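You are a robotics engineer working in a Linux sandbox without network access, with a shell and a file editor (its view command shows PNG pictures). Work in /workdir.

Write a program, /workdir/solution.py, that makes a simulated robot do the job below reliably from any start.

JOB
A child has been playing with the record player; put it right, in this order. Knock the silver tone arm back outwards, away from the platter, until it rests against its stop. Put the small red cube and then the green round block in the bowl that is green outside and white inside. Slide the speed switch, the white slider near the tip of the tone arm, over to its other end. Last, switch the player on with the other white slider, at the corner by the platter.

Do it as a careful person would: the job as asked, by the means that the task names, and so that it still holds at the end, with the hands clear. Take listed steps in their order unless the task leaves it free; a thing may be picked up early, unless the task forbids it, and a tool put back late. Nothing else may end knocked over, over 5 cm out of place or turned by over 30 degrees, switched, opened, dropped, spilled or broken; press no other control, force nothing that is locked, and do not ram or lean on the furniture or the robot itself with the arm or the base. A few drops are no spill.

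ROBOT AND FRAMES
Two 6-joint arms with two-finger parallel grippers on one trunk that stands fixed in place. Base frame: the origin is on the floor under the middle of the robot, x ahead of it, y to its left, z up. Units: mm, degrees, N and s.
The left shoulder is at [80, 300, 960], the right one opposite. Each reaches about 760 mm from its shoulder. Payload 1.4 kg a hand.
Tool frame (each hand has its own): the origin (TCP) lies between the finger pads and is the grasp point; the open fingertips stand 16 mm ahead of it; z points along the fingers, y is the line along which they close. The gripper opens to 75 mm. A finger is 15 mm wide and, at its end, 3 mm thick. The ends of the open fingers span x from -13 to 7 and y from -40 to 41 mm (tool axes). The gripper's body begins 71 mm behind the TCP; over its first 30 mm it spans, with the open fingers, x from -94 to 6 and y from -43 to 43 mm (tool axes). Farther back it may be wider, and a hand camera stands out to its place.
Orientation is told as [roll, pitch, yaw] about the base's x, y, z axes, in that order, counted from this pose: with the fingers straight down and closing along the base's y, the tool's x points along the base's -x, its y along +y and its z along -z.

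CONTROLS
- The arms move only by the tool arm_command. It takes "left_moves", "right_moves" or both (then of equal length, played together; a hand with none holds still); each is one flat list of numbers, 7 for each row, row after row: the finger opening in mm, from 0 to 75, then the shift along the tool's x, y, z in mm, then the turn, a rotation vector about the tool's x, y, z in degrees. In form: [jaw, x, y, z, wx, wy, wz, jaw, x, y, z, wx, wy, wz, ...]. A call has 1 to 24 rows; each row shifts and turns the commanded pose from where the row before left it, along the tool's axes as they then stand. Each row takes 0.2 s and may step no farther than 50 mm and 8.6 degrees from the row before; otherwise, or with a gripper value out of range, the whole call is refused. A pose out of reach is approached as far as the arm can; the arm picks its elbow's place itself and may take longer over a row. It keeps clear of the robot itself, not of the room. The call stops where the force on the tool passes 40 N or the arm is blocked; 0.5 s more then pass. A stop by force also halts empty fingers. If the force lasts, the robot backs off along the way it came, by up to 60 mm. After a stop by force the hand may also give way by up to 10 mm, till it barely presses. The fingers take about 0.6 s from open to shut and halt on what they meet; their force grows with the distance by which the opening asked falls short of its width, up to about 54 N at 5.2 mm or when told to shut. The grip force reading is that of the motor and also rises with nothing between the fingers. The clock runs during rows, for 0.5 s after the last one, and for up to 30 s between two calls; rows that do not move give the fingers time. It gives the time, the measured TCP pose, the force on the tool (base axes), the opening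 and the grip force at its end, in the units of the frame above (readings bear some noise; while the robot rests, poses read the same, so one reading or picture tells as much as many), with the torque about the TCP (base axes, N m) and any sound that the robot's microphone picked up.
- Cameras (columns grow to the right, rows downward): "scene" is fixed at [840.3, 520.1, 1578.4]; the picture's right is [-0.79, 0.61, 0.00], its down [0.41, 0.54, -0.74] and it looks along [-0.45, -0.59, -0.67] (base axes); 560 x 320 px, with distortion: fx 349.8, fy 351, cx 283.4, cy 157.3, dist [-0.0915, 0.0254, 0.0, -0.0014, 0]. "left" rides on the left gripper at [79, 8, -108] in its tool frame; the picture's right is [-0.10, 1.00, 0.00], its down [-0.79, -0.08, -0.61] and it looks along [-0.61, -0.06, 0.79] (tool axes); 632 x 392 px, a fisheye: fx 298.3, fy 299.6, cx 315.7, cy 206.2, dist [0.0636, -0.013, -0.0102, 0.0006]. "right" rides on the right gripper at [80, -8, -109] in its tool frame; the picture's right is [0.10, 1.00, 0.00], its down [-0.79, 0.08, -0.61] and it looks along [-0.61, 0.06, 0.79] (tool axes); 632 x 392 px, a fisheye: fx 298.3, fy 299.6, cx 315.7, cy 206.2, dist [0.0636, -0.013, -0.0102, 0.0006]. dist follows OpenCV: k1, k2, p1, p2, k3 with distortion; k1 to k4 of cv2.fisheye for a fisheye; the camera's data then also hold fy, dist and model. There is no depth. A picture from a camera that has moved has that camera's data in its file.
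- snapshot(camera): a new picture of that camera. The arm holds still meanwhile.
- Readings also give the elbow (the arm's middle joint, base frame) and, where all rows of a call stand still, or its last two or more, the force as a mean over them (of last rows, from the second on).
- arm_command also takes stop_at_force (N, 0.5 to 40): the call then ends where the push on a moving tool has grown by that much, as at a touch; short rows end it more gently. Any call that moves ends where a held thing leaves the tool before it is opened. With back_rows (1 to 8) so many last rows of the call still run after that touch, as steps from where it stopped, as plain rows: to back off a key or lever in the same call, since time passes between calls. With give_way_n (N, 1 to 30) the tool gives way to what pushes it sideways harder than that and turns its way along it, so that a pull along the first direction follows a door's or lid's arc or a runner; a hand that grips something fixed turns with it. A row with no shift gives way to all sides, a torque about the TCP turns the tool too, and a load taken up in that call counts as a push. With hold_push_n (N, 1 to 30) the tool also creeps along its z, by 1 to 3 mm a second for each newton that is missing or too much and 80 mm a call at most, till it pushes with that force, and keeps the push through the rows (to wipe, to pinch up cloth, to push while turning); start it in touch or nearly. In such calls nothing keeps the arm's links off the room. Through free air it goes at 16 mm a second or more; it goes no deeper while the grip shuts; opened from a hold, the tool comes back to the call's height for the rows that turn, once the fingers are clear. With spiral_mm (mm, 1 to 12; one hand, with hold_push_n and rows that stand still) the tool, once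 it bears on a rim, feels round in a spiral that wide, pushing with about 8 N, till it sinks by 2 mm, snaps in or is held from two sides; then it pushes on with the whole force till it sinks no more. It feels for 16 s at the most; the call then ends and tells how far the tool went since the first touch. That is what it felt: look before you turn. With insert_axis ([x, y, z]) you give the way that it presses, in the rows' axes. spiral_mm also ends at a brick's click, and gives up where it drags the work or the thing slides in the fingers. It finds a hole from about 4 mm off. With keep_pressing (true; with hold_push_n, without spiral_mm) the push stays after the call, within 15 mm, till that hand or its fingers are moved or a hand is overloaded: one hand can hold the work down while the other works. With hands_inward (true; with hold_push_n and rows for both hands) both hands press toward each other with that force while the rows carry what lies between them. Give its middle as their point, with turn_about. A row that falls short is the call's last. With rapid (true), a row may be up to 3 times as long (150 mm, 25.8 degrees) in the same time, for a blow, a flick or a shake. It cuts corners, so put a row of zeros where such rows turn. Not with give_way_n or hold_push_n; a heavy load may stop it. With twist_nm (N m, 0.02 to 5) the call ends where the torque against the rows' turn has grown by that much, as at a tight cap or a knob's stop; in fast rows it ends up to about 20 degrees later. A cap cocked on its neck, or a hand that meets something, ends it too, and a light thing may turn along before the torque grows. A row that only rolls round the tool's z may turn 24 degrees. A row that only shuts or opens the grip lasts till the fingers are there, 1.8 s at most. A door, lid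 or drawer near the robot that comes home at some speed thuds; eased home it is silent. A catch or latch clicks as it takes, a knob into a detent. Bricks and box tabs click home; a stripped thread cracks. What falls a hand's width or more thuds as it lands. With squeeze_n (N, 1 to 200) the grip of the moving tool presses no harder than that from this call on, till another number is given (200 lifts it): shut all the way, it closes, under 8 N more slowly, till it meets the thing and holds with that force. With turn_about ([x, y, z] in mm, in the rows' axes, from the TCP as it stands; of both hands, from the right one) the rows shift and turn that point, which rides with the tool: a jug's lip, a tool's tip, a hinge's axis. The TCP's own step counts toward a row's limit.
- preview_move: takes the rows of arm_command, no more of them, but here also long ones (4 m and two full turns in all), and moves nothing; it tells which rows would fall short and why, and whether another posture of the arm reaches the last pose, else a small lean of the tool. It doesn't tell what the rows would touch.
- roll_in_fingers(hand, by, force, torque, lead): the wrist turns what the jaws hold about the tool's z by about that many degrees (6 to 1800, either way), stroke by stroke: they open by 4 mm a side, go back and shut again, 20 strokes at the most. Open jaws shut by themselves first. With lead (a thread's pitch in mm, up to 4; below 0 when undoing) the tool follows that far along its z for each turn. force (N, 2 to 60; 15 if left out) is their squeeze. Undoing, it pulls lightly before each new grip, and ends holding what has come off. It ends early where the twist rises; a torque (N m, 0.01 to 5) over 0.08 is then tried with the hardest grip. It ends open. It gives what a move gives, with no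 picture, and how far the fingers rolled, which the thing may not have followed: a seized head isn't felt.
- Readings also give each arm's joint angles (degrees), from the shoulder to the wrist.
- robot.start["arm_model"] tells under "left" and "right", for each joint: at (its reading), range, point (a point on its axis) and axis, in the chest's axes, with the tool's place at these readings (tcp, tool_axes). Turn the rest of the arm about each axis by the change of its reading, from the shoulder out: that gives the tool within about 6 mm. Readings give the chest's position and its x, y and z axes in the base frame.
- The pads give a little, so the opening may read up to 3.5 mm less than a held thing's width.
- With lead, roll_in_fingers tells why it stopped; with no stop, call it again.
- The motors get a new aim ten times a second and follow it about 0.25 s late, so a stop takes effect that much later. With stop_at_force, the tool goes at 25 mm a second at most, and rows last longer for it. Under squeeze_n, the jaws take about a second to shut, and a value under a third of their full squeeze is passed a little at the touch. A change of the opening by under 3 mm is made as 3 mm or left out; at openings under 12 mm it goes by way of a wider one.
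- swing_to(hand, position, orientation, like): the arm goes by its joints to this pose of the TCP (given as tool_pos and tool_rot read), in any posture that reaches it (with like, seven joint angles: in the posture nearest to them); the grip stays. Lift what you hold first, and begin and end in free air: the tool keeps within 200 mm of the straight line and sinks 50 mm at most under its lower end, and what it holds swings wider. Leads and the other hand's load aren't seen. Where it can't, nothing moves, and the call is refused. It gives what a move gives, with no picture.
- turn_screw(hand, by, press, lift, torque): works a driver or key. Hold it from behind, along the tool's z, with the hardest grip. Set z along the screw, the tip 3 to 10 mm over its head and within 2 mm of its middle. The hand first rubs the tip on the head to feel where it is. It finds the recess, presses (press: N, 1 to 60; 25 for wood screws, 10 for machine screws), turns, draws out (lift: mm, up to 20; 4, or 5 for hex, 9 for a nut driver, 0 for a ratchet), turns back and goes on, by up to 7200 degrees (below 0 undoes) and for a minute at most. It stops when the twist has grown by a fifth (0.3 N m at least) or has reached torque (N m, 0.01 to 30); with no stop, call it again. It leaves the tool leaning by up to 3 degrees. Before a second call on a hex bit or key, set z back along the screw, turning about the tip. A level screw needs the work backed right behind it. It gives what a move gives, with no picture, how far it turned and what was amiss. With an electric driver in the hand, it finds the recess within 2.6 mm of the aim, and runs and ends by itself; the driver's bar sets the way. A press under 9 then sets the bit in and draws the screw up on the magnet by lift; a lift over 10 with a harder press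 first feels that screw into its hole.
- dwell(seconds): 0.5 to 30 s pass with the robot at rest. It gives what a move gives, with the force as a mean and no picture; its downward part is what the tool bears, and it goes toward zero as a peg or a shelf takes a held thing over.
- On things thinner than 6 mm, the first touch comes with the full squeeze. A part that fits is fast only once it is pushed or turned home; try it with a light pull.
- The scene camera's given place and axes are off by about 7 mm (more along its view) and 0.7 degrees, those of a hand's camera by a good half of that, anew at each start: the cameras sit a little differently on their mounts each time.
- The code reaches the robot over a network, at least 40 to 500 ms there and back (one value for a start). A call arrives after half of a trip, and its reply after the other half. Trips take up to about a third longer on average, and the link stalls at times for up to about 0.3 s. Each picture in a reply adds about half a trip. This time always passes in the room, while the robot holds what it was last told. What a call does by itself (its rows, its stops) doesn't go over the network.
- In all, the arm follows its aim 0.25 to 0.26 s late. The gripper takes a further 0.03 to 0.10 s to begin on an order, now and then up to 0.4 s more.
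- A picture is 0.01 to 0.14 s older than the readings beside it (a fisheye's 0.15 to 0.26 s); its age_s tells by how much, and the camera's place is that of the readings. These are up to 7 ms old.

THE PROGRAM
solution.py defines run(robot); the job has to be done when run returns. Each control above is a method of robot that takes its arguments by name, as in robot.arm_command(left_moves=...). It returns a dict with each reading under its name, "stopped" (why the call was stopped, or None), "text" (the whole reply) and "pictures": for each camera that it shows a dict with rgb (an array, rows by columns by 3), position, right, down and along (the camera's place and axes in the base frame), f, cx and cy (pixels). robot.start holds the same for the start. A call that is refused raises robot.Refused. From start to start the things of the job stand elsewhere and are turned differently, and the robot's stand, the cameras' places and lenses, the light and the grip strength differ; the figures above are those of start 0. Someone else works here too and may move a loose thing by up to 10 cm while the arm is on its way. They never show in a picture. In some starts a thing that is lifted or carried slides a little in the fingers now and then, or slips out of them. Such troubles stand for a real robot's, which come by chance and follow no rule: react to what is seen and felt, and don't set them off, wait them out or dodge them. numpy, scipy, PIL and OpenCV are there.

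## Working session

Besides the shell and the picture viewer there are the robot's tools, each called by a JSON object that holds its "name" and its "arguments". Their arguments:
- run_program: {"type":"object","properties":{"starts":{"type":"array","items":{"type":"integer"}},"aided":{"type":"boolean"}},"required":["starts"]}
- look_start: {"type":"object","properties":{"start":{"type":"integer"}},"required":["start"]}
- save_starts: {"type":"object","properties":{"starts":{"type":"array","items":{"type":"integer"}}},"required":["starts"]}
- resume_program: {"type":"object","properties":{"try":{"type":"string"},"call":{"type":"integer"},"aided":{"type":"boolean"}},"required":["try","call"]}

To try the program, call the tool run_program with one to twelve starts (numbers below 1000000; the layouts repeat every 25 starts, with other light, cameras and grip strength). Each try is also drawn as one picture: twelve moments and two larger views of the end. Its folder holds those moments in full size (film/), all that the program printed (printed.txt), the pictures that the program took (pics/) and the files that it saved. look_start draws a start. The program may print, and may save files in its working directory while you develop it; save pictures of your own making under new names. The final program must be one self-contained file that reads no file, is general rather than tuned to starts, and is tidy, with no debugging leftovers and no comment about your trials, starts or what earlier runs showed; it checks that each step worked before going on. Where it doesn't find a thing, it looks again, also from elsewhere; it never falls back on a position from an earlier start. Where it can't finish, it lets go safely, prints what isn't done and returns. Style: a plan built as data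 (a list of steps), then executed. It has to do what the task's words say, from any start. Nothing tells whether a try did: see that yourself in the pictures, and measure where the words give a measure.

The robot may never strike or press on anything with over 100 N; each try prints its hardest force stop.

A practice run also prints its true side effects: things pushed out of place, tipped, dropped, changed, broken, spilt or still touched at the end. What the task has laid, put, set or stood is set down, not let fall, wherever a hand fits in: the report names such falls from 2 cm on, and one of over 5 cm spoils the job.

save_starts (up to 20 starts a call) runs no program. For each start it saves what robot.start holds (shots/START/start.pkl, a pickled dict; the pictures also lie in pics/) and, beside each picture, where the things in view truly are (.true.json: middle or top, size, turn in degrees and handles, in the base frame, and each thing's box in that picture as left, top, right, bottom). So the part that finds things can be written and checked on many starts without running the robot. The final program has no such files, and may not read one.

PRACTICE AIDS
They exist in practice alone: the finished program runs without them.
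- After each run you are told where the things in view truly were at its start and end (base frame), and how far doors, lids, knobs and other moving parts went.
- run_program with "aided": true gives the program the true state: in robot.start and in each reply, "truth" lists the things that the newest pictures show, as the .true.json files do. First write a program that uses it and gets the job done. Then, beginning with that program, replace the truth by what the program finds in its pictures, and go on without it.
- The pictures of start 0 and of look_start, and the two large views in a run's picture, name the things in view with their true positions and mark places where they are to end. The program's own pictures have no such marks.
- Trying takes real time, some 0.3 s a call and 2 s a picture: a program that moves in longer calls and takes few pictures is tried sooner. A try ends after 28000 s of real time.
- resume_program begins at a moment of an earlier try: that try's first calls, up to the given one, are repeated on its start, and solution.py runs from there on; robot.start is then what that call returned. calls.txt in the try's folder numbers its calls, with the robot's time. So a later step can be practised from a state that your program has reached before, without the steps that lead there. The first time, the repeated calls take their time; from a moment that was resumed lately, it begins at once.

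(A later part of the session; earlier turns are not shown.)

View /workdir/tmp/m0.png

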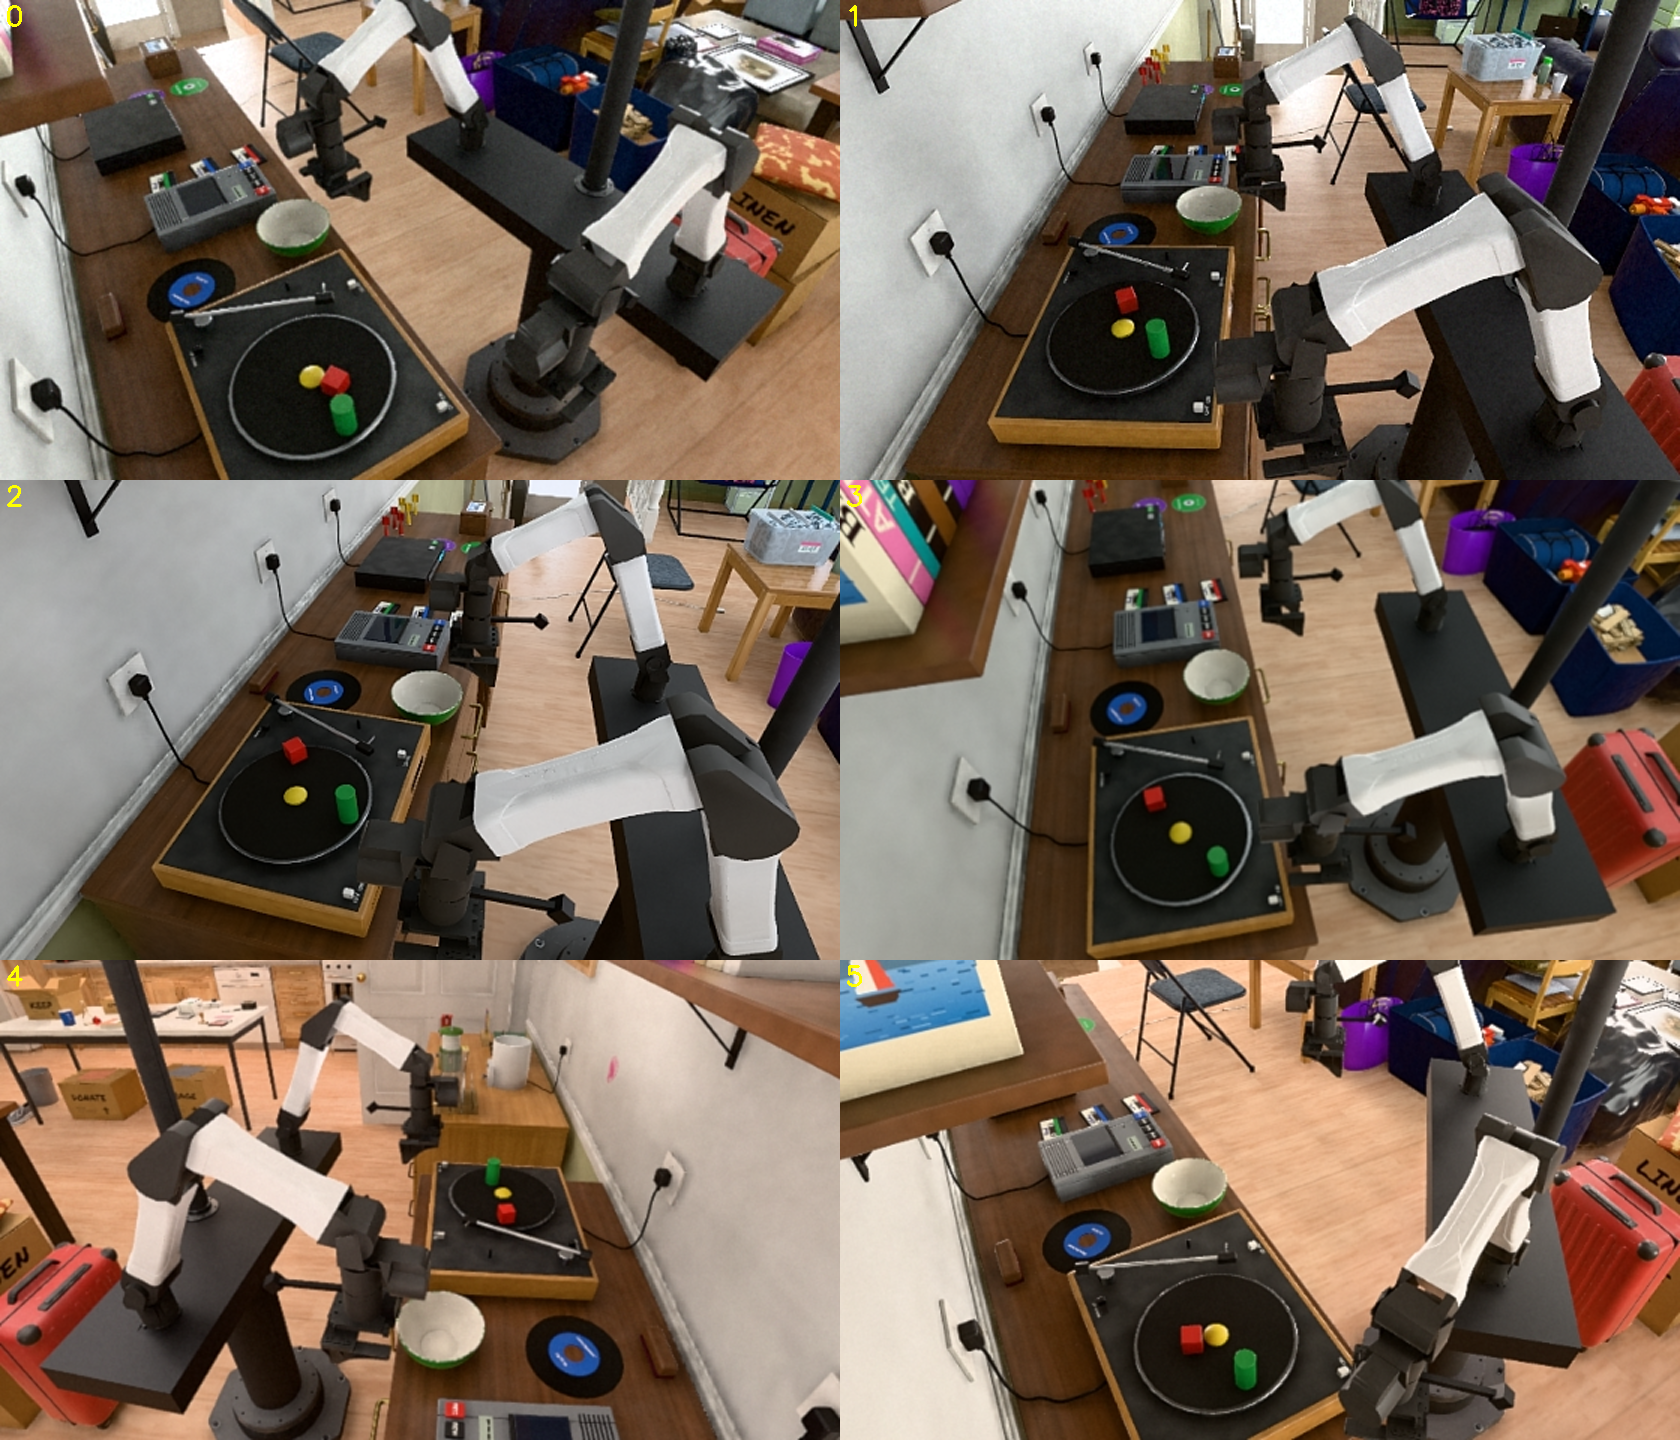

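View /workdir/tmp/m1.png

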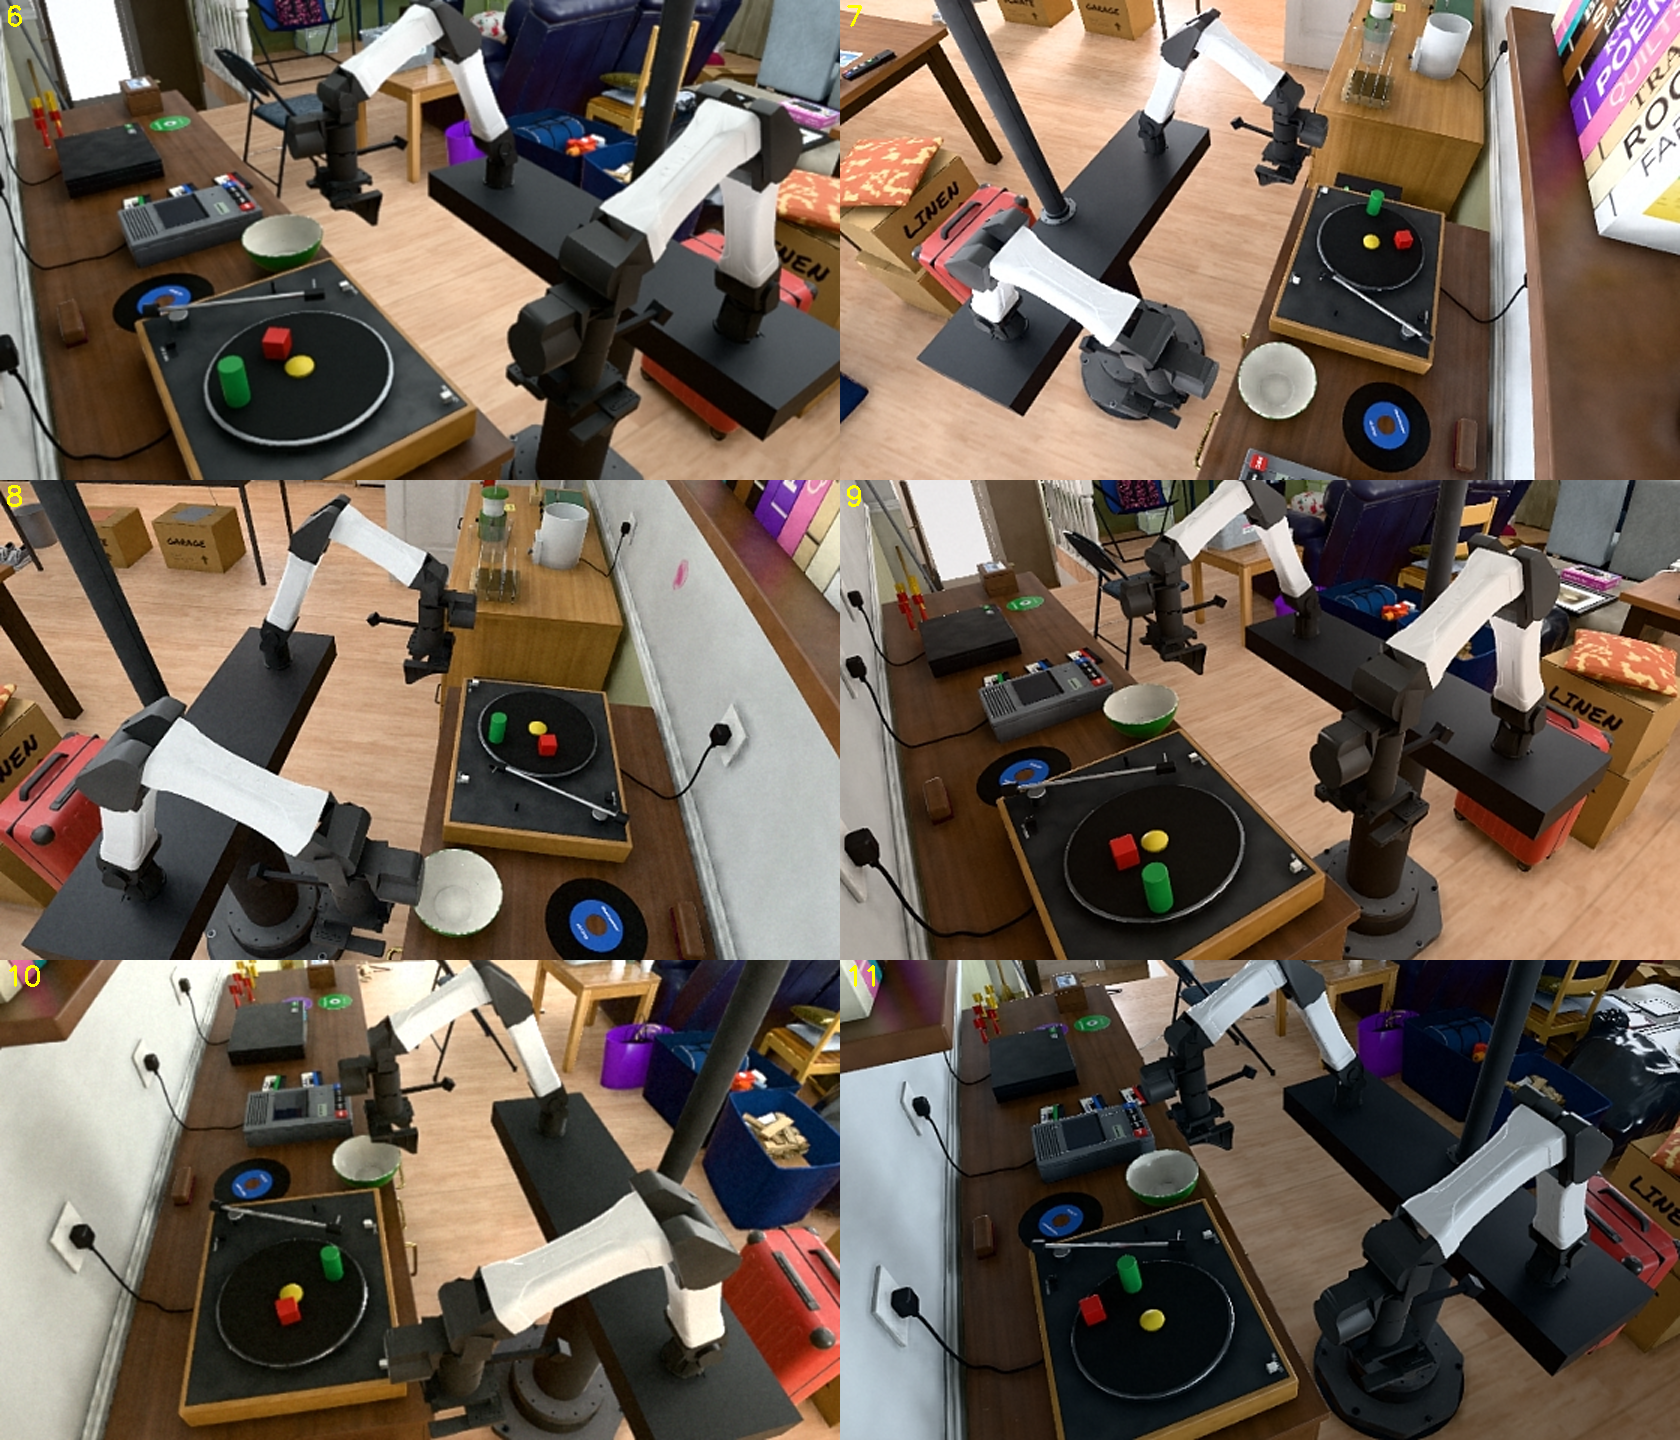

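View /workdir/tmp/m2.png

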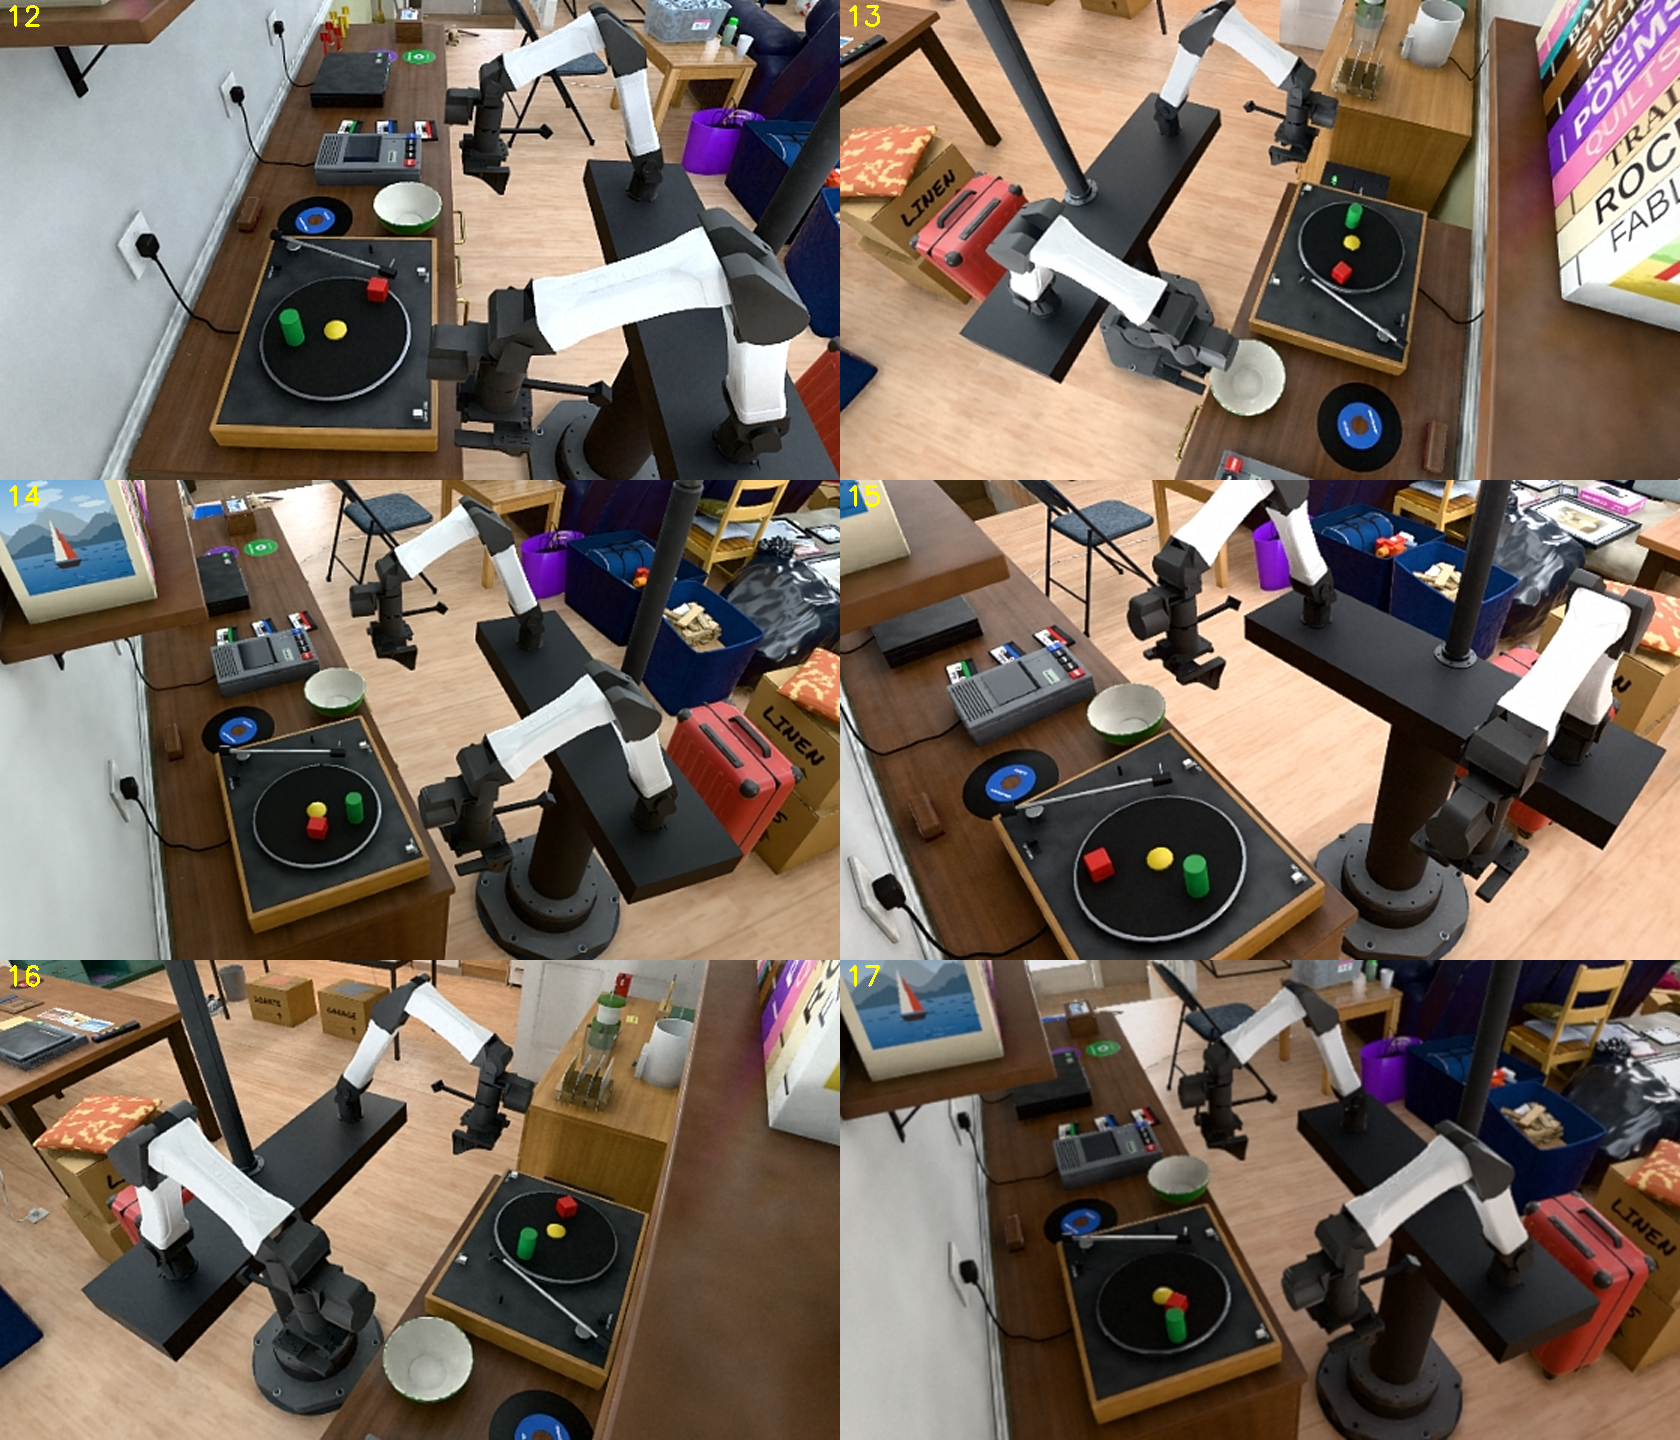

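```bash
cd /workdir; python3 -c "
import json,pickle,numpy as np
for s in range(20):
    T={}
    for c in ('scene','left','right'):
        for t in json.load(open(f'shots/{s}/pics/000_{c}.true.json'))['things']: T[t['name']]=t
    d=pickle.load(open(f'shots/{s}/start.pkl','rb'))
    print('==',s,d['pictures']['scene']['position'],d['pictures']['scene']['along'],d['pictures']['scene']['f'],d['left_tool_pos'],d['right_tool_pos'])
    ps=T['record player power switch'];ss=T['record player speed switch'];ta=T['record player tone arm'];pl=T['record player platter']
    print('  plat',pl['pivot'],'ax',ps['axis'],'pow',ps['centre'],ps['now'],'spd',ss['centre'],ss['now'],ss['shut_open'],'arm',ta['pivot'],ta['handles'],ta['now'],ta['shut_open'])
    print('  ',[(n,T[n]['centre'],T[n]['size'],T[n]['yaw']) for n in T if 'size' in T[n] and 'cassette rec' not in n])
"
```

```text
== 0 [ 840.3  520.1 1578.4] [-0.4486 -0.5862 -0.6746] 349.8 [396.1, 300.7, 885.2] [397.3, -297.2, 883.9]
  plat [703.0, 65.0, 873.0] ax [-0.09, -1.0, 0.0] pow [576.0, 217.0, 877.0] 0.0 spd [551.0, -68.0, 877.0] 16.0 [0.0, 16.0] arm [796.0, -143.0, 893.0] [[615.0, -51.0, 902.0]] 22.0 [0.0, 47.0]
   [('cube block', [683.0, 102.0, 903.0], [30.0, 30.0, 30.0], 116.0), ('cereal bowl', [552.0, -293.0, 837.0], [150.0, 148.0, 68.0], -48.0), ('round block', [703.0, 163.0, 918.0], [30.0, 30.0, 60.0], 171.0), ('vinyl record', [781.0, -313.0, 804.0], [175.0, 166.0, 2.0], -65.0)]
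== 1 [ 515.3  643.5 1500.3] [-0.0609 -0.7944 -0.6043] 340.6 [398.0, 301.4, 885.8] [398.1, -303.1, 884.4]
  plat [699.0, 66.0, 860.0] ax [-0.09, -1.0, 0.0] pow [572.0, 218.0, 864.0] 0.0 spd [546.0, -67.0, 864.0] 16.0 [0.0, 16.0] arm [790.0, -144.0, 880.0] [[609.0, -51.0, 889.0]] 22.0 [0.0, 47.0]
   [('cube block', [697.0, 14.0, 890.0], [30.0, 30.0, 30.0], 110.0), ('cereal bowl', [560.0, -327.0, 824.0], [150.0, 148.0, 68.0], 92.0), ('round block', [633.0, 118.0, 905.0], [30.0, 30.0, 60.0], -157.0), ('vinyl record', [774.0, -313.0, 791.0], [175.0, 166.0, 2.0], -65.0)]
== 2 [ 405.1  617.8 1535.4] [ 0.1124 -0.75   -0.6518] 345.3 [393.3, 300.3, 889.2] [396.3, -300.8, 884.2]
  plat [698.0, 100.0, 868.0] ax [-0.09, -1.0, 0.0] pow [571.0, 251.0, 872.0] 0.0 spd [546.0, -34.0, 872.0] 16.0 [0.0, 16.0] arm [790.0, -109.0, 888.0] [[609.0, -17.0, 897.0]] 22.0 [0.0, 47.0]
   [('cube block', [728.0, 11.0, 898.0], [30.0, 30.0, 30.0], -44.0), ('cereal bowl', [528.0, -229.0, 832.0], [150.0, 148.0, 68.0], 171.0), ('round block', [601.0, 127.0, 913.0], [30.0, 30.0, 60.0], 83.0), ('cassette', [493.0, -640.0, 802.0], [100.0, 64.0, 9.0], -90.0)]
== 3 [ 546.7  583.6 1681.7] [-0.042  -0.5897 -0.8065] 318.2 [398.0, 299.4, 885.4] [397.8, -301.8, 884.3]
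  plat [672.0, 235.0, 874.0] ax [0.11, -0.99, 0.0] pow [518.0, 359.0, 878.0] 0.0 spd [549.0, 75.0, 878.0] 16.0 [0.0, 16.0] arm [803.0, 48.0, 894.0] [[608.0, 104.0, 903.0]] 22.0 [0.0, 47.0]
   [('cube block', [719.0, 172.0, 904.0], [30.0, 30.0, 30.0], 103.0), ('cereal bowl', [605.0, -155.0, 838.0], [150.0, 148.0, 68.0], 116.0), ('round block', [604.0, 302.0, 919.0], [30.0, 30.0, 60.0], -146.0), ('record player', [676.0, 196.0, 849.0], [420.0, 340.0, 90.0], -84.0), ('cassette', [614.0, -530.0, 808.0], [100.0, 64.0, 9.0], -78.0)]
== 4 [ 594.3 -727.4 1476.1] [-0.1314  0.8083 -0.5739] 297.5 [394.3, 299.8, 886.7] [397.5, -302.8, 884.5]
  plat [651.0, 143.0, 871.0] ax [0.09, -1.0, 0.0] pow [500.0, 270.0, 875.0] 0.0 spd [525.0, -15.0, 875.0] 16.0 [0.0, 16.0] arm [778.0, -47.0, 891.0] [[584.0, 12.0, 900.0]] 22.0 [0.0, 47.0]
   [('cube block', [658.0, 48.0, 901.0], [30.0, 30.0, 30.0], -73.0), ('cereal bowl', [552.0, -239.0, 835.0], [150.0, 148.0, 68.0], -121.0), ('round block', [624.0, 189.0, 916.0], [30.0, 30.0, 60.0], -98.0), ('record player', [655.0, 103.0, 846.0], [420.0, 340.0, 90.0], -85.0)]
== 5 [ 316.  1026.  1658.2] [ 0.1466 -0.7117 -0.687 ] 391.1 [188.7, 628.2, 891.1] [397.3, -299.5, 884.4]
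  plat [493.0, 544.0, 874.0] ax [0.65, -0.76, 0.0] pow [296.0, 560.0, 878.0] 0.0 spd [482.0, 342.0, 878.0] 16.0 [0.0, 16.0] arm [707.0, 464.0, 894.0] [[514.0, 399.0, 903.0]] 22.0 [0.0, 47.0]
   [('cube block', [523.0, 568.0, 904.0], [30.0, 30.0, 30.0], 107.0), ('cereal bowl', [643.0, 199.0, 838.0], [150.0, 148.0, 68.0], -159.0), ('round block', [431.0, 609.0, 919.0], [30.0, 30.0, 60.0], -130.0), ('record player', [519.0, 514.0, 849.0], [420.0, 340.0, 90.0], -49.0)]
== 6 [ 854.   629.2 1455.9] [-0.4656 -0.7205 -0.5139] 398.4 [396.5, 298.2, 884.8] [396.4, -303.4, 884.2]
  plat [679.0, 49.0, 880.0] ax [0.01, -1.0, 0.0] pow [537.0, 187.0, 884.0] 0.0 spd [541.0, -99.0, 884.0] 16.0 [0.0, 16.0] arm [792.0, -150.0, 900.0] [[603.0, -76.0, 909.0]] 22.0 [0.0, 47.0]
   [('cube block', [692.0, 4.0, 910.0], [30.0, 30.0, 30.0], -38.0), ('cereal bowl', [564.0, -315.0, 844.0], [150.0, 148.0, 68.0], 78.0), ('round block', [767.0, 60.0, 925.0], [30.0, 30.0, 60.0], 105.0)]
== 7 [ 695.  -485.7 1695.2] [-0.2205  0.5757 -0.7874] 298.5 [397.7, 299.5, 886.4] [398.1, -299.7, 885.5]
  plat [699.0, 184.0, 860.0] ax [0.07, -1.0, 0.0] pow [550.0, 314.0, 864.0] 0.0 spd [569.0, 29.0, 864.0] 16.0 [0.0, 16.0] arm [822.0, -9.0, 880.0] [[630.0, 55.0, 889.0]] 22.0 [0.0, 47.0]
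   [('cube block', [767.0, 207.0, 890.0], [30.0, 30.0, 30.0], -60.0), ('cereal bowl', [607.0, -191.0, 824.0], [150.0, 148.0, 68.0], 119.0), ('round block', [681.0, 280.0, 905.0], [30.0, 30.0, 60.0], 9.0), ('record player', [702.0, 144.0, 835.0], [420.0, 340.0, 90.0], -86.0), ('cassette', [610.0, -579.0, 795.0], [100.0, 64.0, 9.0], -81.0)]
== 8 [ 570.6 -590.8 1625.2] [-0.1254  0.7104 -0.6926] 326.8 [397.9, 300.9, 885.5] [396.3, -301.0, 884.8]
  plat [694.0, 159.0, 864.0] ax [0.03, -1.0, 0.0] pow [551.0, 296.0, 868.0] 0.0 spd [558.0, 10.0, 868.0] 16.0 [0.0, 16.0] arm [810.0, -38.0, 884.0] [[619.0, 33.0, 893.0]] 22.0 [0.0, 47.0]
   [('cube block', [712.0, 103.0, 894.0], [30.0, 30.0, 30.0], -82.0), ('cereal bowl', [570.0, -214.0, 828.0], [150.0, 148.0, 68.0], -136.0), ('round block', [609.0, 117.0, 909.0], [30.0, 30.0, 60.0], 9.0), ('record player', [695.0, 119.0, 839.0], [420.0, 340.0, 90.0], -89.0), ('cassette', [684.0, -596.0, 798.0], [100.0, 64.0, 9.0], -83.0)]
== 9 [ 857.3  634.9 1451.3] [-0.474  -0.671  -0.5702] 341.5 [397.2, 299.9, 885.0] [396.6, -298.2, 884.0]
  plat [700.0, 148.0, 879.0] ax [-0.01, -1.0, 0.0] pow [561.0, 289.0, 883.0] 0.0 spd [560.0, 3.0, 883.0] 16.0 [0.0, 16.0] arm [809.0, -52.0, 899.0] [[621.0, 25.0, 908.0]] 22.0 [0.0, 47.0]
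   [('cube block', [745.0, 154.0, 909.0], [30.0, 30.0, 30.0], 172.0), ('cereal bowl', [557.0, -221.0, 843.0], [150.0, 148.0, 68.0], -16.0), ('round block', [738.0, 243.0, 924.0], [30.0, 30.0, 60.0], -125.0), ('cassette', [556.0, -606.0, 813.0], [100.0, 64.0, 9.0], -85.0)]
== 10 [ 532.2  562.4 1607. ] [-0.1376 -0.6859 -0.7145] 337.7 [397.1, 299.4, 885.3] [397.7, -299.3, 884.3]
  plat [667.0, 75.0, 877.0] ax [-0.03, -1.0, 0.0] pow [532.0, 219.0, 881.0] 0.0 spd [522.0, -67.0, 881.0] 16.0 [0.0, 16.0] arm [771.0, -129.0, 897.0] [[585.0, -47.0, 906.0]] 22.0 [0.0, 47.0]
   [('cube block', [670.0, 114.0, 907.0], [30.0, 30.0, 30.0], 100.0), ('cereal bowl', [502.0, -264.0, 841.0], [150.0, 148.0, 68.0], -88.0), ('round block', [593.0, 45.0, 922.0], [30.0, 30.0, 60.0], 15.0), ('vinyl record', [765.0, -299.0, 808.0], [175.0, 166.0, 2.0], -62.0)]
== 11 [ 764.1  553.1 1586.4] [-0.3602 -0.629  -0.689 ] 355.6 [397.5, 300.3, 884.4] [398.9, -302.8, 883.6]
  plat [696.0, 72.0, 867.0] ax [-0.1, -1.0, 0.0] pow [570.0, 225.0, 871.0] 0.0 spd [542.0, -59.0, 871.0] 16.0 [0.0, 16.0] arm [786.0, -137.0, 887.0] [[606.0, -43.0, 896.0]] 22.0 [0.0, 47.0]
   [('cube block', [772.0, 20.0, 897.0], [30.0, 30.0, 30.0], -1.0), ('cereal bowl', [550.0, -269.0, 831.0], [150.0, 148.0, 68.0], 6.0), ('round block', [700.0, -6.0, 912.0], [30.0, 30.0, 60.0], -56.0), ('vinyl record', [769.0, -306.0, 798.0], [175.0, 166.0, 2.0], -66.0)]
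== 12 [ 505.1  638.2 1589.3] [ 0.0461 -0.7208 -0.6916] 335.6 [396.2, 297.3, 885.6] [395.6, -297.1, 884.3]
  plat [688.0, 152.0, 879.0] ax [0.05, -1.0, 0.0] pow [542.0, 285.0, 883.0] 0.0 spd [556.0, 0.0, 883.0] 16.0 [0.0, 16.0] arm [808.0, -42.0, 899.0] [[616.0, 25.0, 908.0]] 22.0 [0.0, 47.0]
   [('cube block', [627.0, 71.0, 909.0], [30.0, 30.0, 30.0], 81.0), ('cereal bowl', [600.0, -207.0, 843.0], [150.0, 148.0, 68.0], 12.0), ('round block', [751.0, 173.0, 924.0], [30.0, 30.0, 60.0], 132.0), ('record player', [690.0, 112.0, 854.0], [420.0, 340.0, 90.0], -87.0)]
== 13 [ 642.9 -492.9 1722.7] [-0.195   0.5266 -0.8274] 285.8 [397.5, 302.8, 885.4] [396.0, -302.5, 884.2]
  plat [659.0, 80.0, 879.0] ax [0.05, -1.0, 0.0] pow [512.0, 213.0, 883.0] 0.0 spd [526.0, -73.0, 883.0] 16.0 [0.0, 16.0] arm [778.0, -115.0, 899.0] [[587.0, -48.0, 908.0]] 22.0 [0.0, 47.0]
   [('cube block', [656.0, -14.0, 909.0], [30.0, 30.0, 30.0], 156.0), ('cereal bowl', [543.0, -287.0, 843.0], [150.0, 148.0, 68.0], 16.0), ('round block', [644.0, 134.0, 924.0], [30.0, 30.0, 60.0], -22.0), ('record player', [661.0, 40.0, 854.0], [420.0, 340.0, 90.0], -87.0)]
== 14 [ 700.3  842.  1813.3] [-0.2013 -0.7008 -0.6843] 398.4 [397.0, 298.4, 884.9] [396.3, -300.7, 884.1]
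  plat [695.0, 119.0, 867.0] ax [0.1, -1.0, 0.0] pow [542.0, 244.0, 871.0] 0.0 spd [570.0, -40.0, 871.0] 16.0 [0.0, 16.0] arm [824.0, -69.0, 887.0] [[629.0, -12.0, 896.0]] 22.0 [0.0, 47.0]
   [('cube block', [700.0, 169.0, 897.0], [30.0, 30.0, 30.0], -115.0), ('cereal bowl', [594.0, -255.0, 831.0], [150.0, 148.0, 68.0], 96.0), ('round block', [625.0, 155.0, 912.0], [30.0, 30.0, 60.0], 81.0), ('record player', [699.0, 79.0, 842.0], [420.0, 340.0, 90.0], -84.0)]
== 15 [ 957.3  447.2 1616. ] [-0.5253 -0.5289 -0.6665] 398.4 [396.1, 300.8, 885.3] [392.9, -303.2, 884.3]Traceback (most recent call last):
  File "<string>", line 9, in <module>
    ps=T['record player power switch'];ss=T['record player speed switch'];ta=T['record player tone arm'];pl=T['record player platter']
                                                                                                            ~^^^^^^^^^^^^^^^^^^^^^^^^^
KeyError: 'record player platter'
```

```bash
cd /workdir; cat > tmp/tr.py <<'E'
import json,pickle,numpy as np
def truth(s):
    T={}
    for c in ('scene','left','right'):
        for t in json.load(open(f'shots/{s}/pics/000_{c}.true.json'))['things']: T[t['name']]=t
    return T
if __name__=='__main__':
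  np.set_printoptions(precision=1,suppress=True)
  for s in range(20):
    T=truth(s)
    d=pickle.load(open(f'shots/{s}/start.pkl','rb'))
    ps=T.get('record player power switch');ss=T['record player speed switch'];ta=T['record player tone arm']
    v=np.array(ps['centre'])-ss['centre']; L=np.linalg.norm(v); v/=L
    u=np.array([v[1],-v[0],0]);R=np.array([u,v,[0,0,1]])
    o=np.array(ps['centre'])+140*u-140*v
    yaw=np.degrees(np.arctan2(u[1],u[0]))
    f=lambda p:R@(np.array(p)-o)
    print(s,'o',o,'yaw %.1f'%yaw,'L %.1f'%L,'plat',f(T['record player platter']['pivot']) if 'record player platter' in T else None,'spd',f(ss['centre']),ss['now'],ps['now'],'piv',f(ta['pivot']),'h',f(ta['handles'][0]),ta['now'],'cube',f(T['cube block']['centre']),'rb',f(T['round block']['centre']),'bowl',f(T['cereal bowl']['centre']),T['cereal bowl']['centre'], d['left_tool_pos'],d['left_tool_rot'])
E
python3 tmp/tr.py
```

```text
0 o [703.2  65.3 877. ] yaw -5.0 L 286.1 plat [-0.2 -0.3 -4. ] spd [-140.  -146.1    0. ] 16.0 0.0 piv [ 110.6 -199.4   16. ] h [ -77.7 -123.6   25. ] 22.0 cube [-23.4  34.8  26. ] rb [-8.8 97.3 41. ] bowl [-119.3 -370.1  -40. ] [552.0, -293.0, 837.0] [396.1, 300.7, 885.2] [-0.4, 0.0, 0.1]
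1 o [698.7  65.9 864. ] yaw -5.2 L 286.2 plat [ 0.3  0.2 -4. ] spd [-140.  -146.2    0. ] 16.0 0.0 piv [ 110.  -200.7   16. ] h [ -78.7 -124.5   25. ] 22.0 cube [  3.  -51.8  26. ] rb [-70.2  46.   41. ] bowl [-102.4 -403.8  -40. ] [560.0, -327.0, 824.0] [398.0, 301.4, 885.8] [-0.1, -0.3, -0.1]
2 o [698.2  99.3 872. ] yaw -5.0 L 286.1 plat [-0.3  0.7 -4. ] spd [-140.  -146.1    0. ] 16.0 0.0 piv [ 109.6 -199.5   16. ] h [ -78.7 -123.7   25. ] 22.0 cube [ 37.4 -85.4  26. ] rb [-99.3  19.1  41. ] bowl [-140.9 -341.9  -40. ] [528.0, -229.0, 832.0] [393.3, 300.3, 889.2] [-0.6, 1.0, 0.0]
3 o [672.4 235.  878. ] yaw 6.2 L 285.7 plat [-0.4  0.  -4. ] spd [-140.  -145.7    0. ] 16.0 0.0 piv [ 109.6 -200.1   16. ] h [ -78.2 -123.3   25. ] 22.0 cube [ 39.5 -67.7  26. ] rb [-60.7  74.   41. ] bowl [-109.3 -380.4  -40. ] [605.0, -155.0, 838.0] [398.0, 299.4, 885.4] [0.3, -0.2, -0.6]
4 o [651.7 142.8 875. ] yaw 5.0 L 286.1 plat [-0.7  0.3 -4. ] spd [-140.  -146.1    0. ] 16.0 0.0 piv [ 109.2 -200.1   16. ] h [ -78.9 -124.4   25. ] 22.0 cube [ -2. -95.  26.] rb [-23.6  48.5  41. ] bowl [-132.7 -371.6  -40. ] [552.0, -239.0, 835.0] [394.3, 299.8, 886.7] [0.3, 0.7, -0.5]
5 o [493.4 544.4 878. ] yaw 40.5 L 286.6 plat [-0.5 -0.  -4. ] spd [-140.  -146.6    0. ] 16.0 0.0 piv [ 110.4 -199.8   16. ] h [ -78.7 -124.    25. ] 22.0 cube [37.9 -1.3 26. ] rb [-5.5 89.7 41. ] bowl [-110.3 -359.9  -40. ] [643.0, 199.0, 838.0] [188.7, 628.2, 891.1] [1.3, -0.1, 0.2]
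6 o [678.9  49.  884. ] yaw 0.8 L 286.0 plat [ 0.1  0.  -4. ] spd [-140. -146.    0.] 16.0 0.0 piv [ 110.3 -200.5   16. ] h [ -77.7 -123.9   25. ] 22.0 cube [ 12.4 -45.1  26. ] rb [88.2  9.8 41. ] bowl [-120.  -362.3  -40. ] [564.0, -315.0, 844.0] [396.5, 298.2, 884.8] [-0.3, 0.1, -0.4]
7 o [699.  183.6 864. ] yaw 3.8 L 285.6 plat [ 0.   0.4 -4. ] spd [-140.  -145.6    0. ] 16.0 0.0 piv [ 109.9 -200.4   16. ] h [ -77.4 -123.7   25. ] 22.0 cube [69.4 18.8 26. ] rb [-11.6  97.4  41. ] bowl [-116.7 -367.7  -40. ] [607.0, -191.0, 824.0] [397.7, 299.5, 886.4] [-0.2, -0.2, -0.2]
8 o [694.4 159.5 868. ] yaw 1.4 L 286.1 plat [-0.4 -0.5 -4. ] spd [-140.  -146.1    0. ] 16.0 0.0 piv [ 110.8 -200.2   16. ] h [ -78.5 -124.6   25. ] 22.0 cube [ 16.2 -56.9  26. ] rb [-86.4 -40.4  41. ] bowl [-133.5 -370.3  -40. ] [570.0, -214.0, 828.0] [397.9, 300.9, 885.5] [-0.4, -0.2, 0.0]
9 o [700.5 148.5 883. ] yaw -0.2 L 286.0 plat [-0.5 -0.5 -4. ] spd [-140. -146.    0.] 16.0 0.0 piv [ 109.2 -200.1   16. ] h [ -79.1 -123.8   25. ] 22.0 cube [44.5  5.6 26. ] rb [37.2 94.6 41. ] bowl [-142.2 -370.   -40. ] [557.0, -221.0, 843.0] [397.2, 299.9, 885.0] [0.3, -0.1, -0.5]
10 o [667.   74.2 881. ] yaw -2.0 L 286.2 plat [-0.1  0.8 -4. ] spd [-140.  -146.2    0. ] 16.0 0.0 piv [ 111.  -199.4   16. ] h [ -77.7 -124.    25. ] 22.0 cube [ 1.6 39.9 26. ] rb [-73.  -31.8  41. ] bowl [-153.1 -343.8  -40. ] [502.0, -264.0, 841.0] [397.1, 299.4, 885.3] [0.3, -0.1, -0.5]
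11 o [695.6  71.9 871. ] yaw -5.6 L 285.4 plat [ 0.4  0.1 -4. ] spd [-140.  -145.4    0. ] 16.0 0.0 piv [ 110.5 -199.1   16. ] h [ -77.9 -123.2   25. ] 22.0 cube [ 81.1 -44.2  26. ] rb [ 12.  -77.1  41. ] bowl [-111.4 -353.6  -40. ] [550.0, -269.0, 831.0] [397.5, 300.3, 884.4] [0.5, -0.2, -0.4]
12 o [688.7 152.  883. ] yaw 2.8 L 285.3 plat [-0.7 -0.  -4. ] spd [-140.  -145.3    0. ] 16.0 0.0 piv [ 109.6 -199.7   16. ] h [ -78.8 -123.3   25. ] 22.0 cube [-65.6 -77.9  26. ] rb [63.3 17.9 41. ] bowl [-106.2 -354.3  -40. ] [600.0, -207.0, 843.0] [396.2, 297.3, 885.6] [-0.3, 0.1, -0.6]
13 o [658.7  80.  883. ] yaw 2.8 L 286.3 plat [ 0.3 -0.  -4. ] spd [-140.  -146.3    0. ] 16.0 0.0 piv [ 109.6 -200.6   16. ] h [ -77.9 -124.4   25. ] 22.0 cube [ -7.3 -93.8  26. ] rb [-12.   54.6  41. ] bowl [-133.5 -360.9  -40. ] [543.0, -287.0, 843.0] [397.5, 302.8, 885.4] [0.4, -0.2, 0.0]
14 o [695.1 118.4 871. ] yaw 5.6 L 285.4 plat [-0.   0.6 -4. ] spd [-140.  -145.4    0. ] 16.0 0.0 piv [ 109.9 -199.2   16. ] h [ -78.5 -123.3   25. ] 22.0 cube [ 9.9 49.9 26. ] rb [-66.1  43.3  41. ] bowl [-137.2 -361.7  -40. ] [594.0, -255.0, 831.0] [397.0, 298.4, 884.9] [-0.5, -0.1, -0.3]
15 o [715.  -22.2 866. ] yaw -6.6 L 286.9 plat None spd [-140.  -146.9    0. ] 16.0 0.0 piv [ 109.8 -200.5   17. ] h [ -78.2 -124.6   26. ] 22.0 cube [ 77.7 -36.1  27. ] rb [-16.6  73.8  42. ] bowl [-130.8 -348.2  -39. ] [545.0, -353.0, 827.0] [396.1, 300.8, 885.3] [-0.4, 0.2, 0.0]
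16 o [690. 120. 870.] yaw -0.4 L 286.0 plat [-0. -0. -4.] spd [-140. -146.    0.] 16.0 0.0 piv [ 110.4 -200.3   16. ] h [ -78.2 -123.6   25. ] 22.0 cube [ 1.5 64.  26. ] rb [-36.4 -85.3  41. ] bowl [-106.6 -352.8  -40. ] [581.0, -232.0, 830.0] [396.5, 302.9, 884.7] [-0.1, -0.1, 0.2]
17 o [703.5  89.6 869. ] yaw -1.4 L 286.1 plat [ 0.5  0.4 -4. ] spd [-140.  -146.1    0. ] 16.0 0.0 piv [ 110.4 -199.    16. ] h [ -77.5 -123.6   25. ] 22.0 cube [-14.5  41.   26. ] rb [ 0.1 97.4 41. ] bowl [-139.4 -375.1  -40. ] [555.0, -282.0, 829.0] [397.4, 297.3, 885.3] [-0.4, -0.3, -0.6]
18 o [756.4 118.9 873. ] yaw -3.4 L 286.5 plat [-0.4  0.  -4. ] spd [-140.  -146.5    0. ] 16.0 0.0 piv [ 109.6 -199.8   16. ] h [ -78.2 -123.8   25. ] 22.0 cube [ 33.6 -50.   26. ] rb [-18.9  41.   41. ] bowl [-105.7 -368.9  -40. ] [629.0, -243.0, 833.0] [398.6, 303.7, 884.6] [0.5, -0.3, 0.0]
19 o [699.5 126.7 880. ] yaw -2.2 L 286.2 plat [ 0.5  0.3 -4. ] spd [-140.  -146.2    0. ] 16.0 0.0 piv [ 110.2 -199.6   16. ] h [ -77.8 -123.8   25. ] 22.0 cube [ 43.8 -60.1  26. ] rb [68.9 16.9 41. ] bowl [-107.9 -382.2  -40. ] [577.0, -251.0, 840.0] [397.5, 301.1, 884.2] [-0.4, -0.1, 0.1]
```

View /workdir/tmp/m3.png

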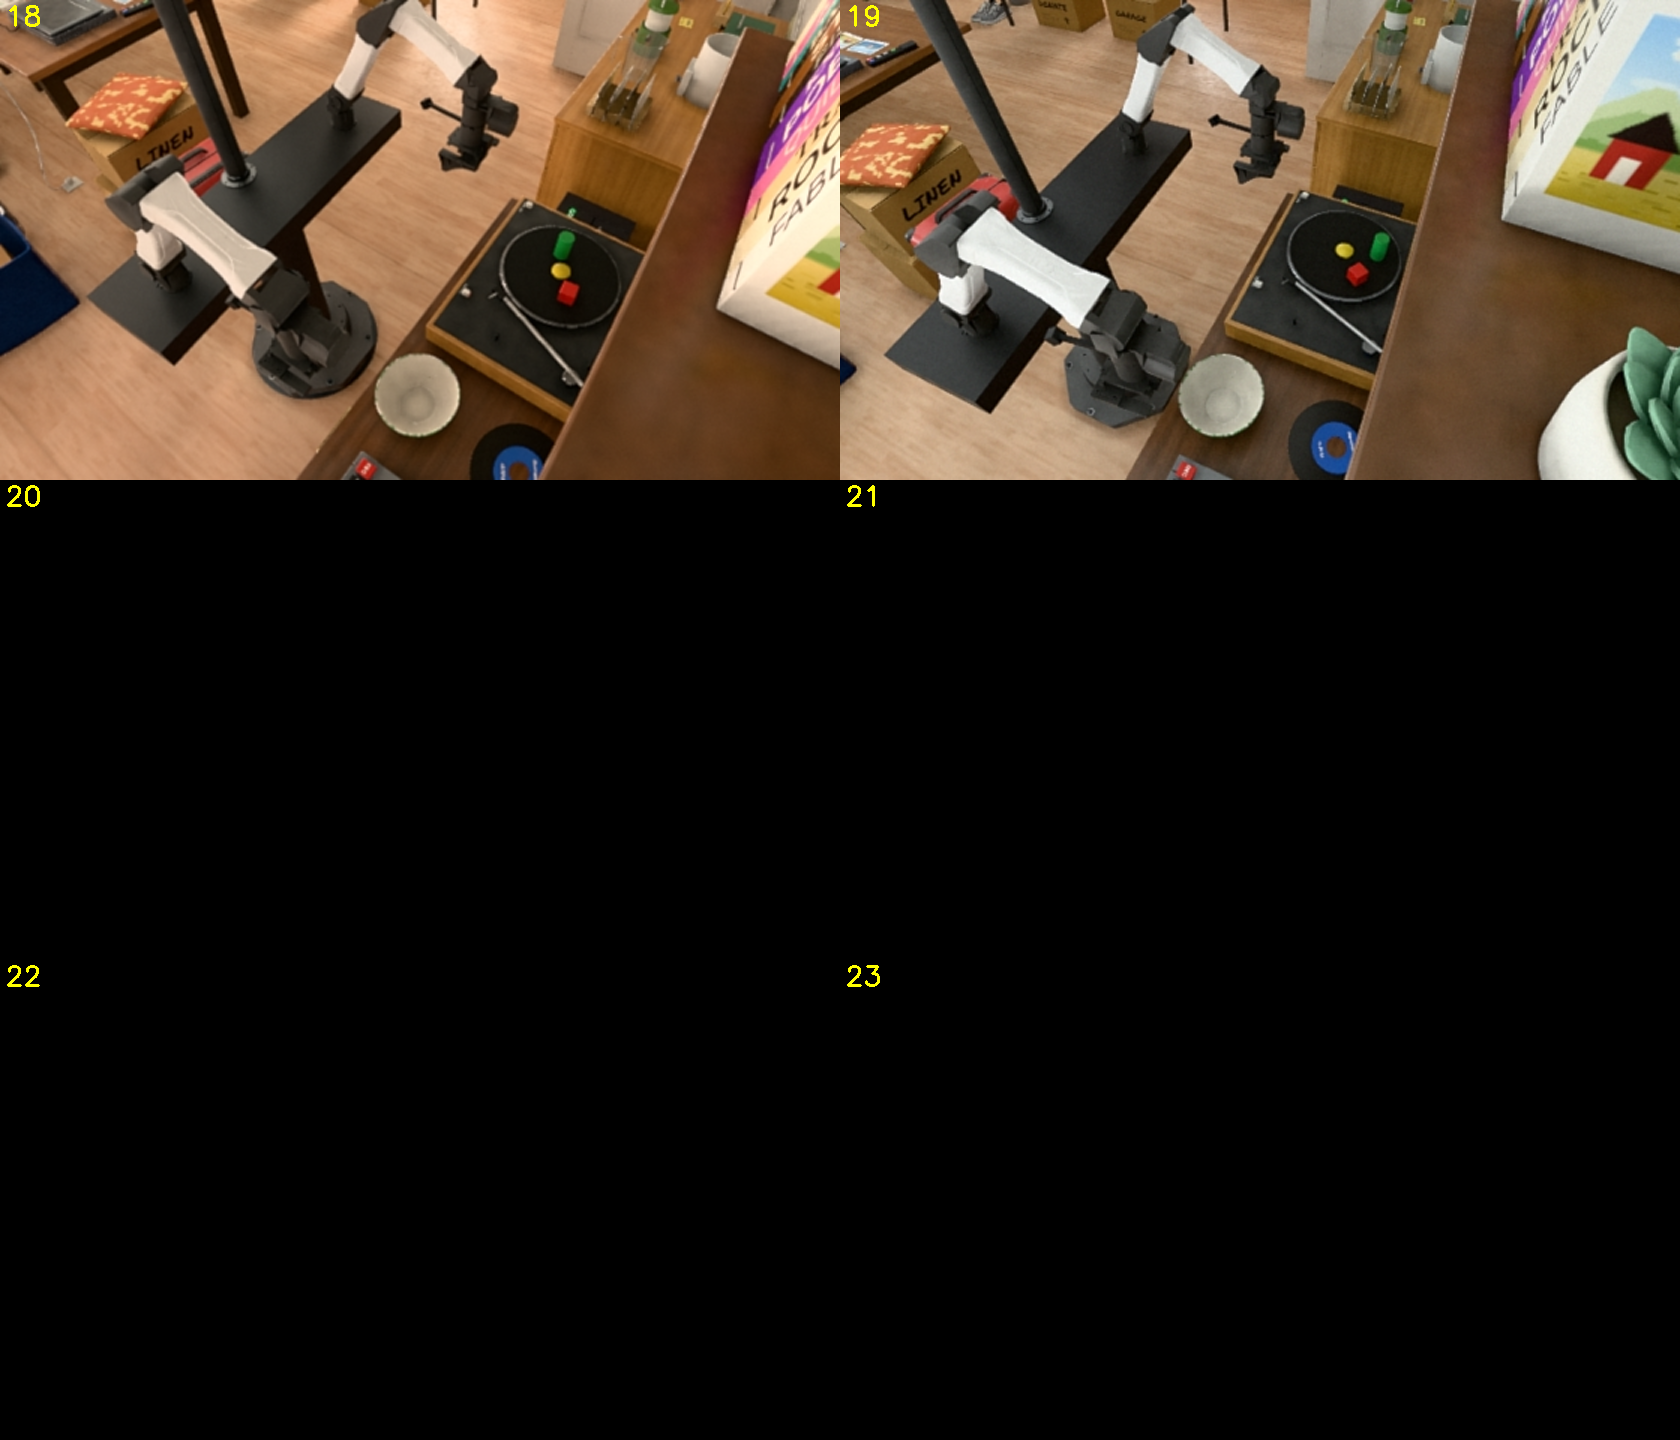

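{"name": "look_start", "arguments": {"start": 5}}

```text
clock: 0.0
left_tool_pos: [188.7, 628.2, 891.1]
left_tool_rot: [1.3, -0.1, 0.2]
left_wrist_force: [-0.3, -0.3, 1.0]
left_ft_torque: [0.0, 0.01, 0.01]
left_grip_width: 75.1
left_finger_force: 0.1
left_joint angles: [-62.0, 23.2, 0.0, 96.9, 58.6, 90.5, -61.8]
left_elbow: [118.1, 409.9, 1203.0]
right_tool_pos: [397.3, -299.5, 884.4]
right_tool_rot: [-0.3, -0.2, 0.5]
right_wrist_force: [-0.1, -0.6, 0.4]
right_ft_torque: [0.02, -0.03, -0.01]
right_grip_width: 75.1
right_finger_force: 0.0
right_joint angles: [0.3, 26.7, 0.0, 93.4, 59.7, 90.3, -0.3]
right_elbow: [199.0, -298.9, 1196.0]
chest position: [-0.1, 0.0, 960.0]
chest axes: [[1.0, 0.0, 0.0], [0.0, 1.0, 0.0], [0.0, 0.0, 1.0]]
pictures: runs/002_start5/pics/000_scene.png, runs/002_start5/pics/000_right.png, runs/002_start5/pics/000_left.png
```

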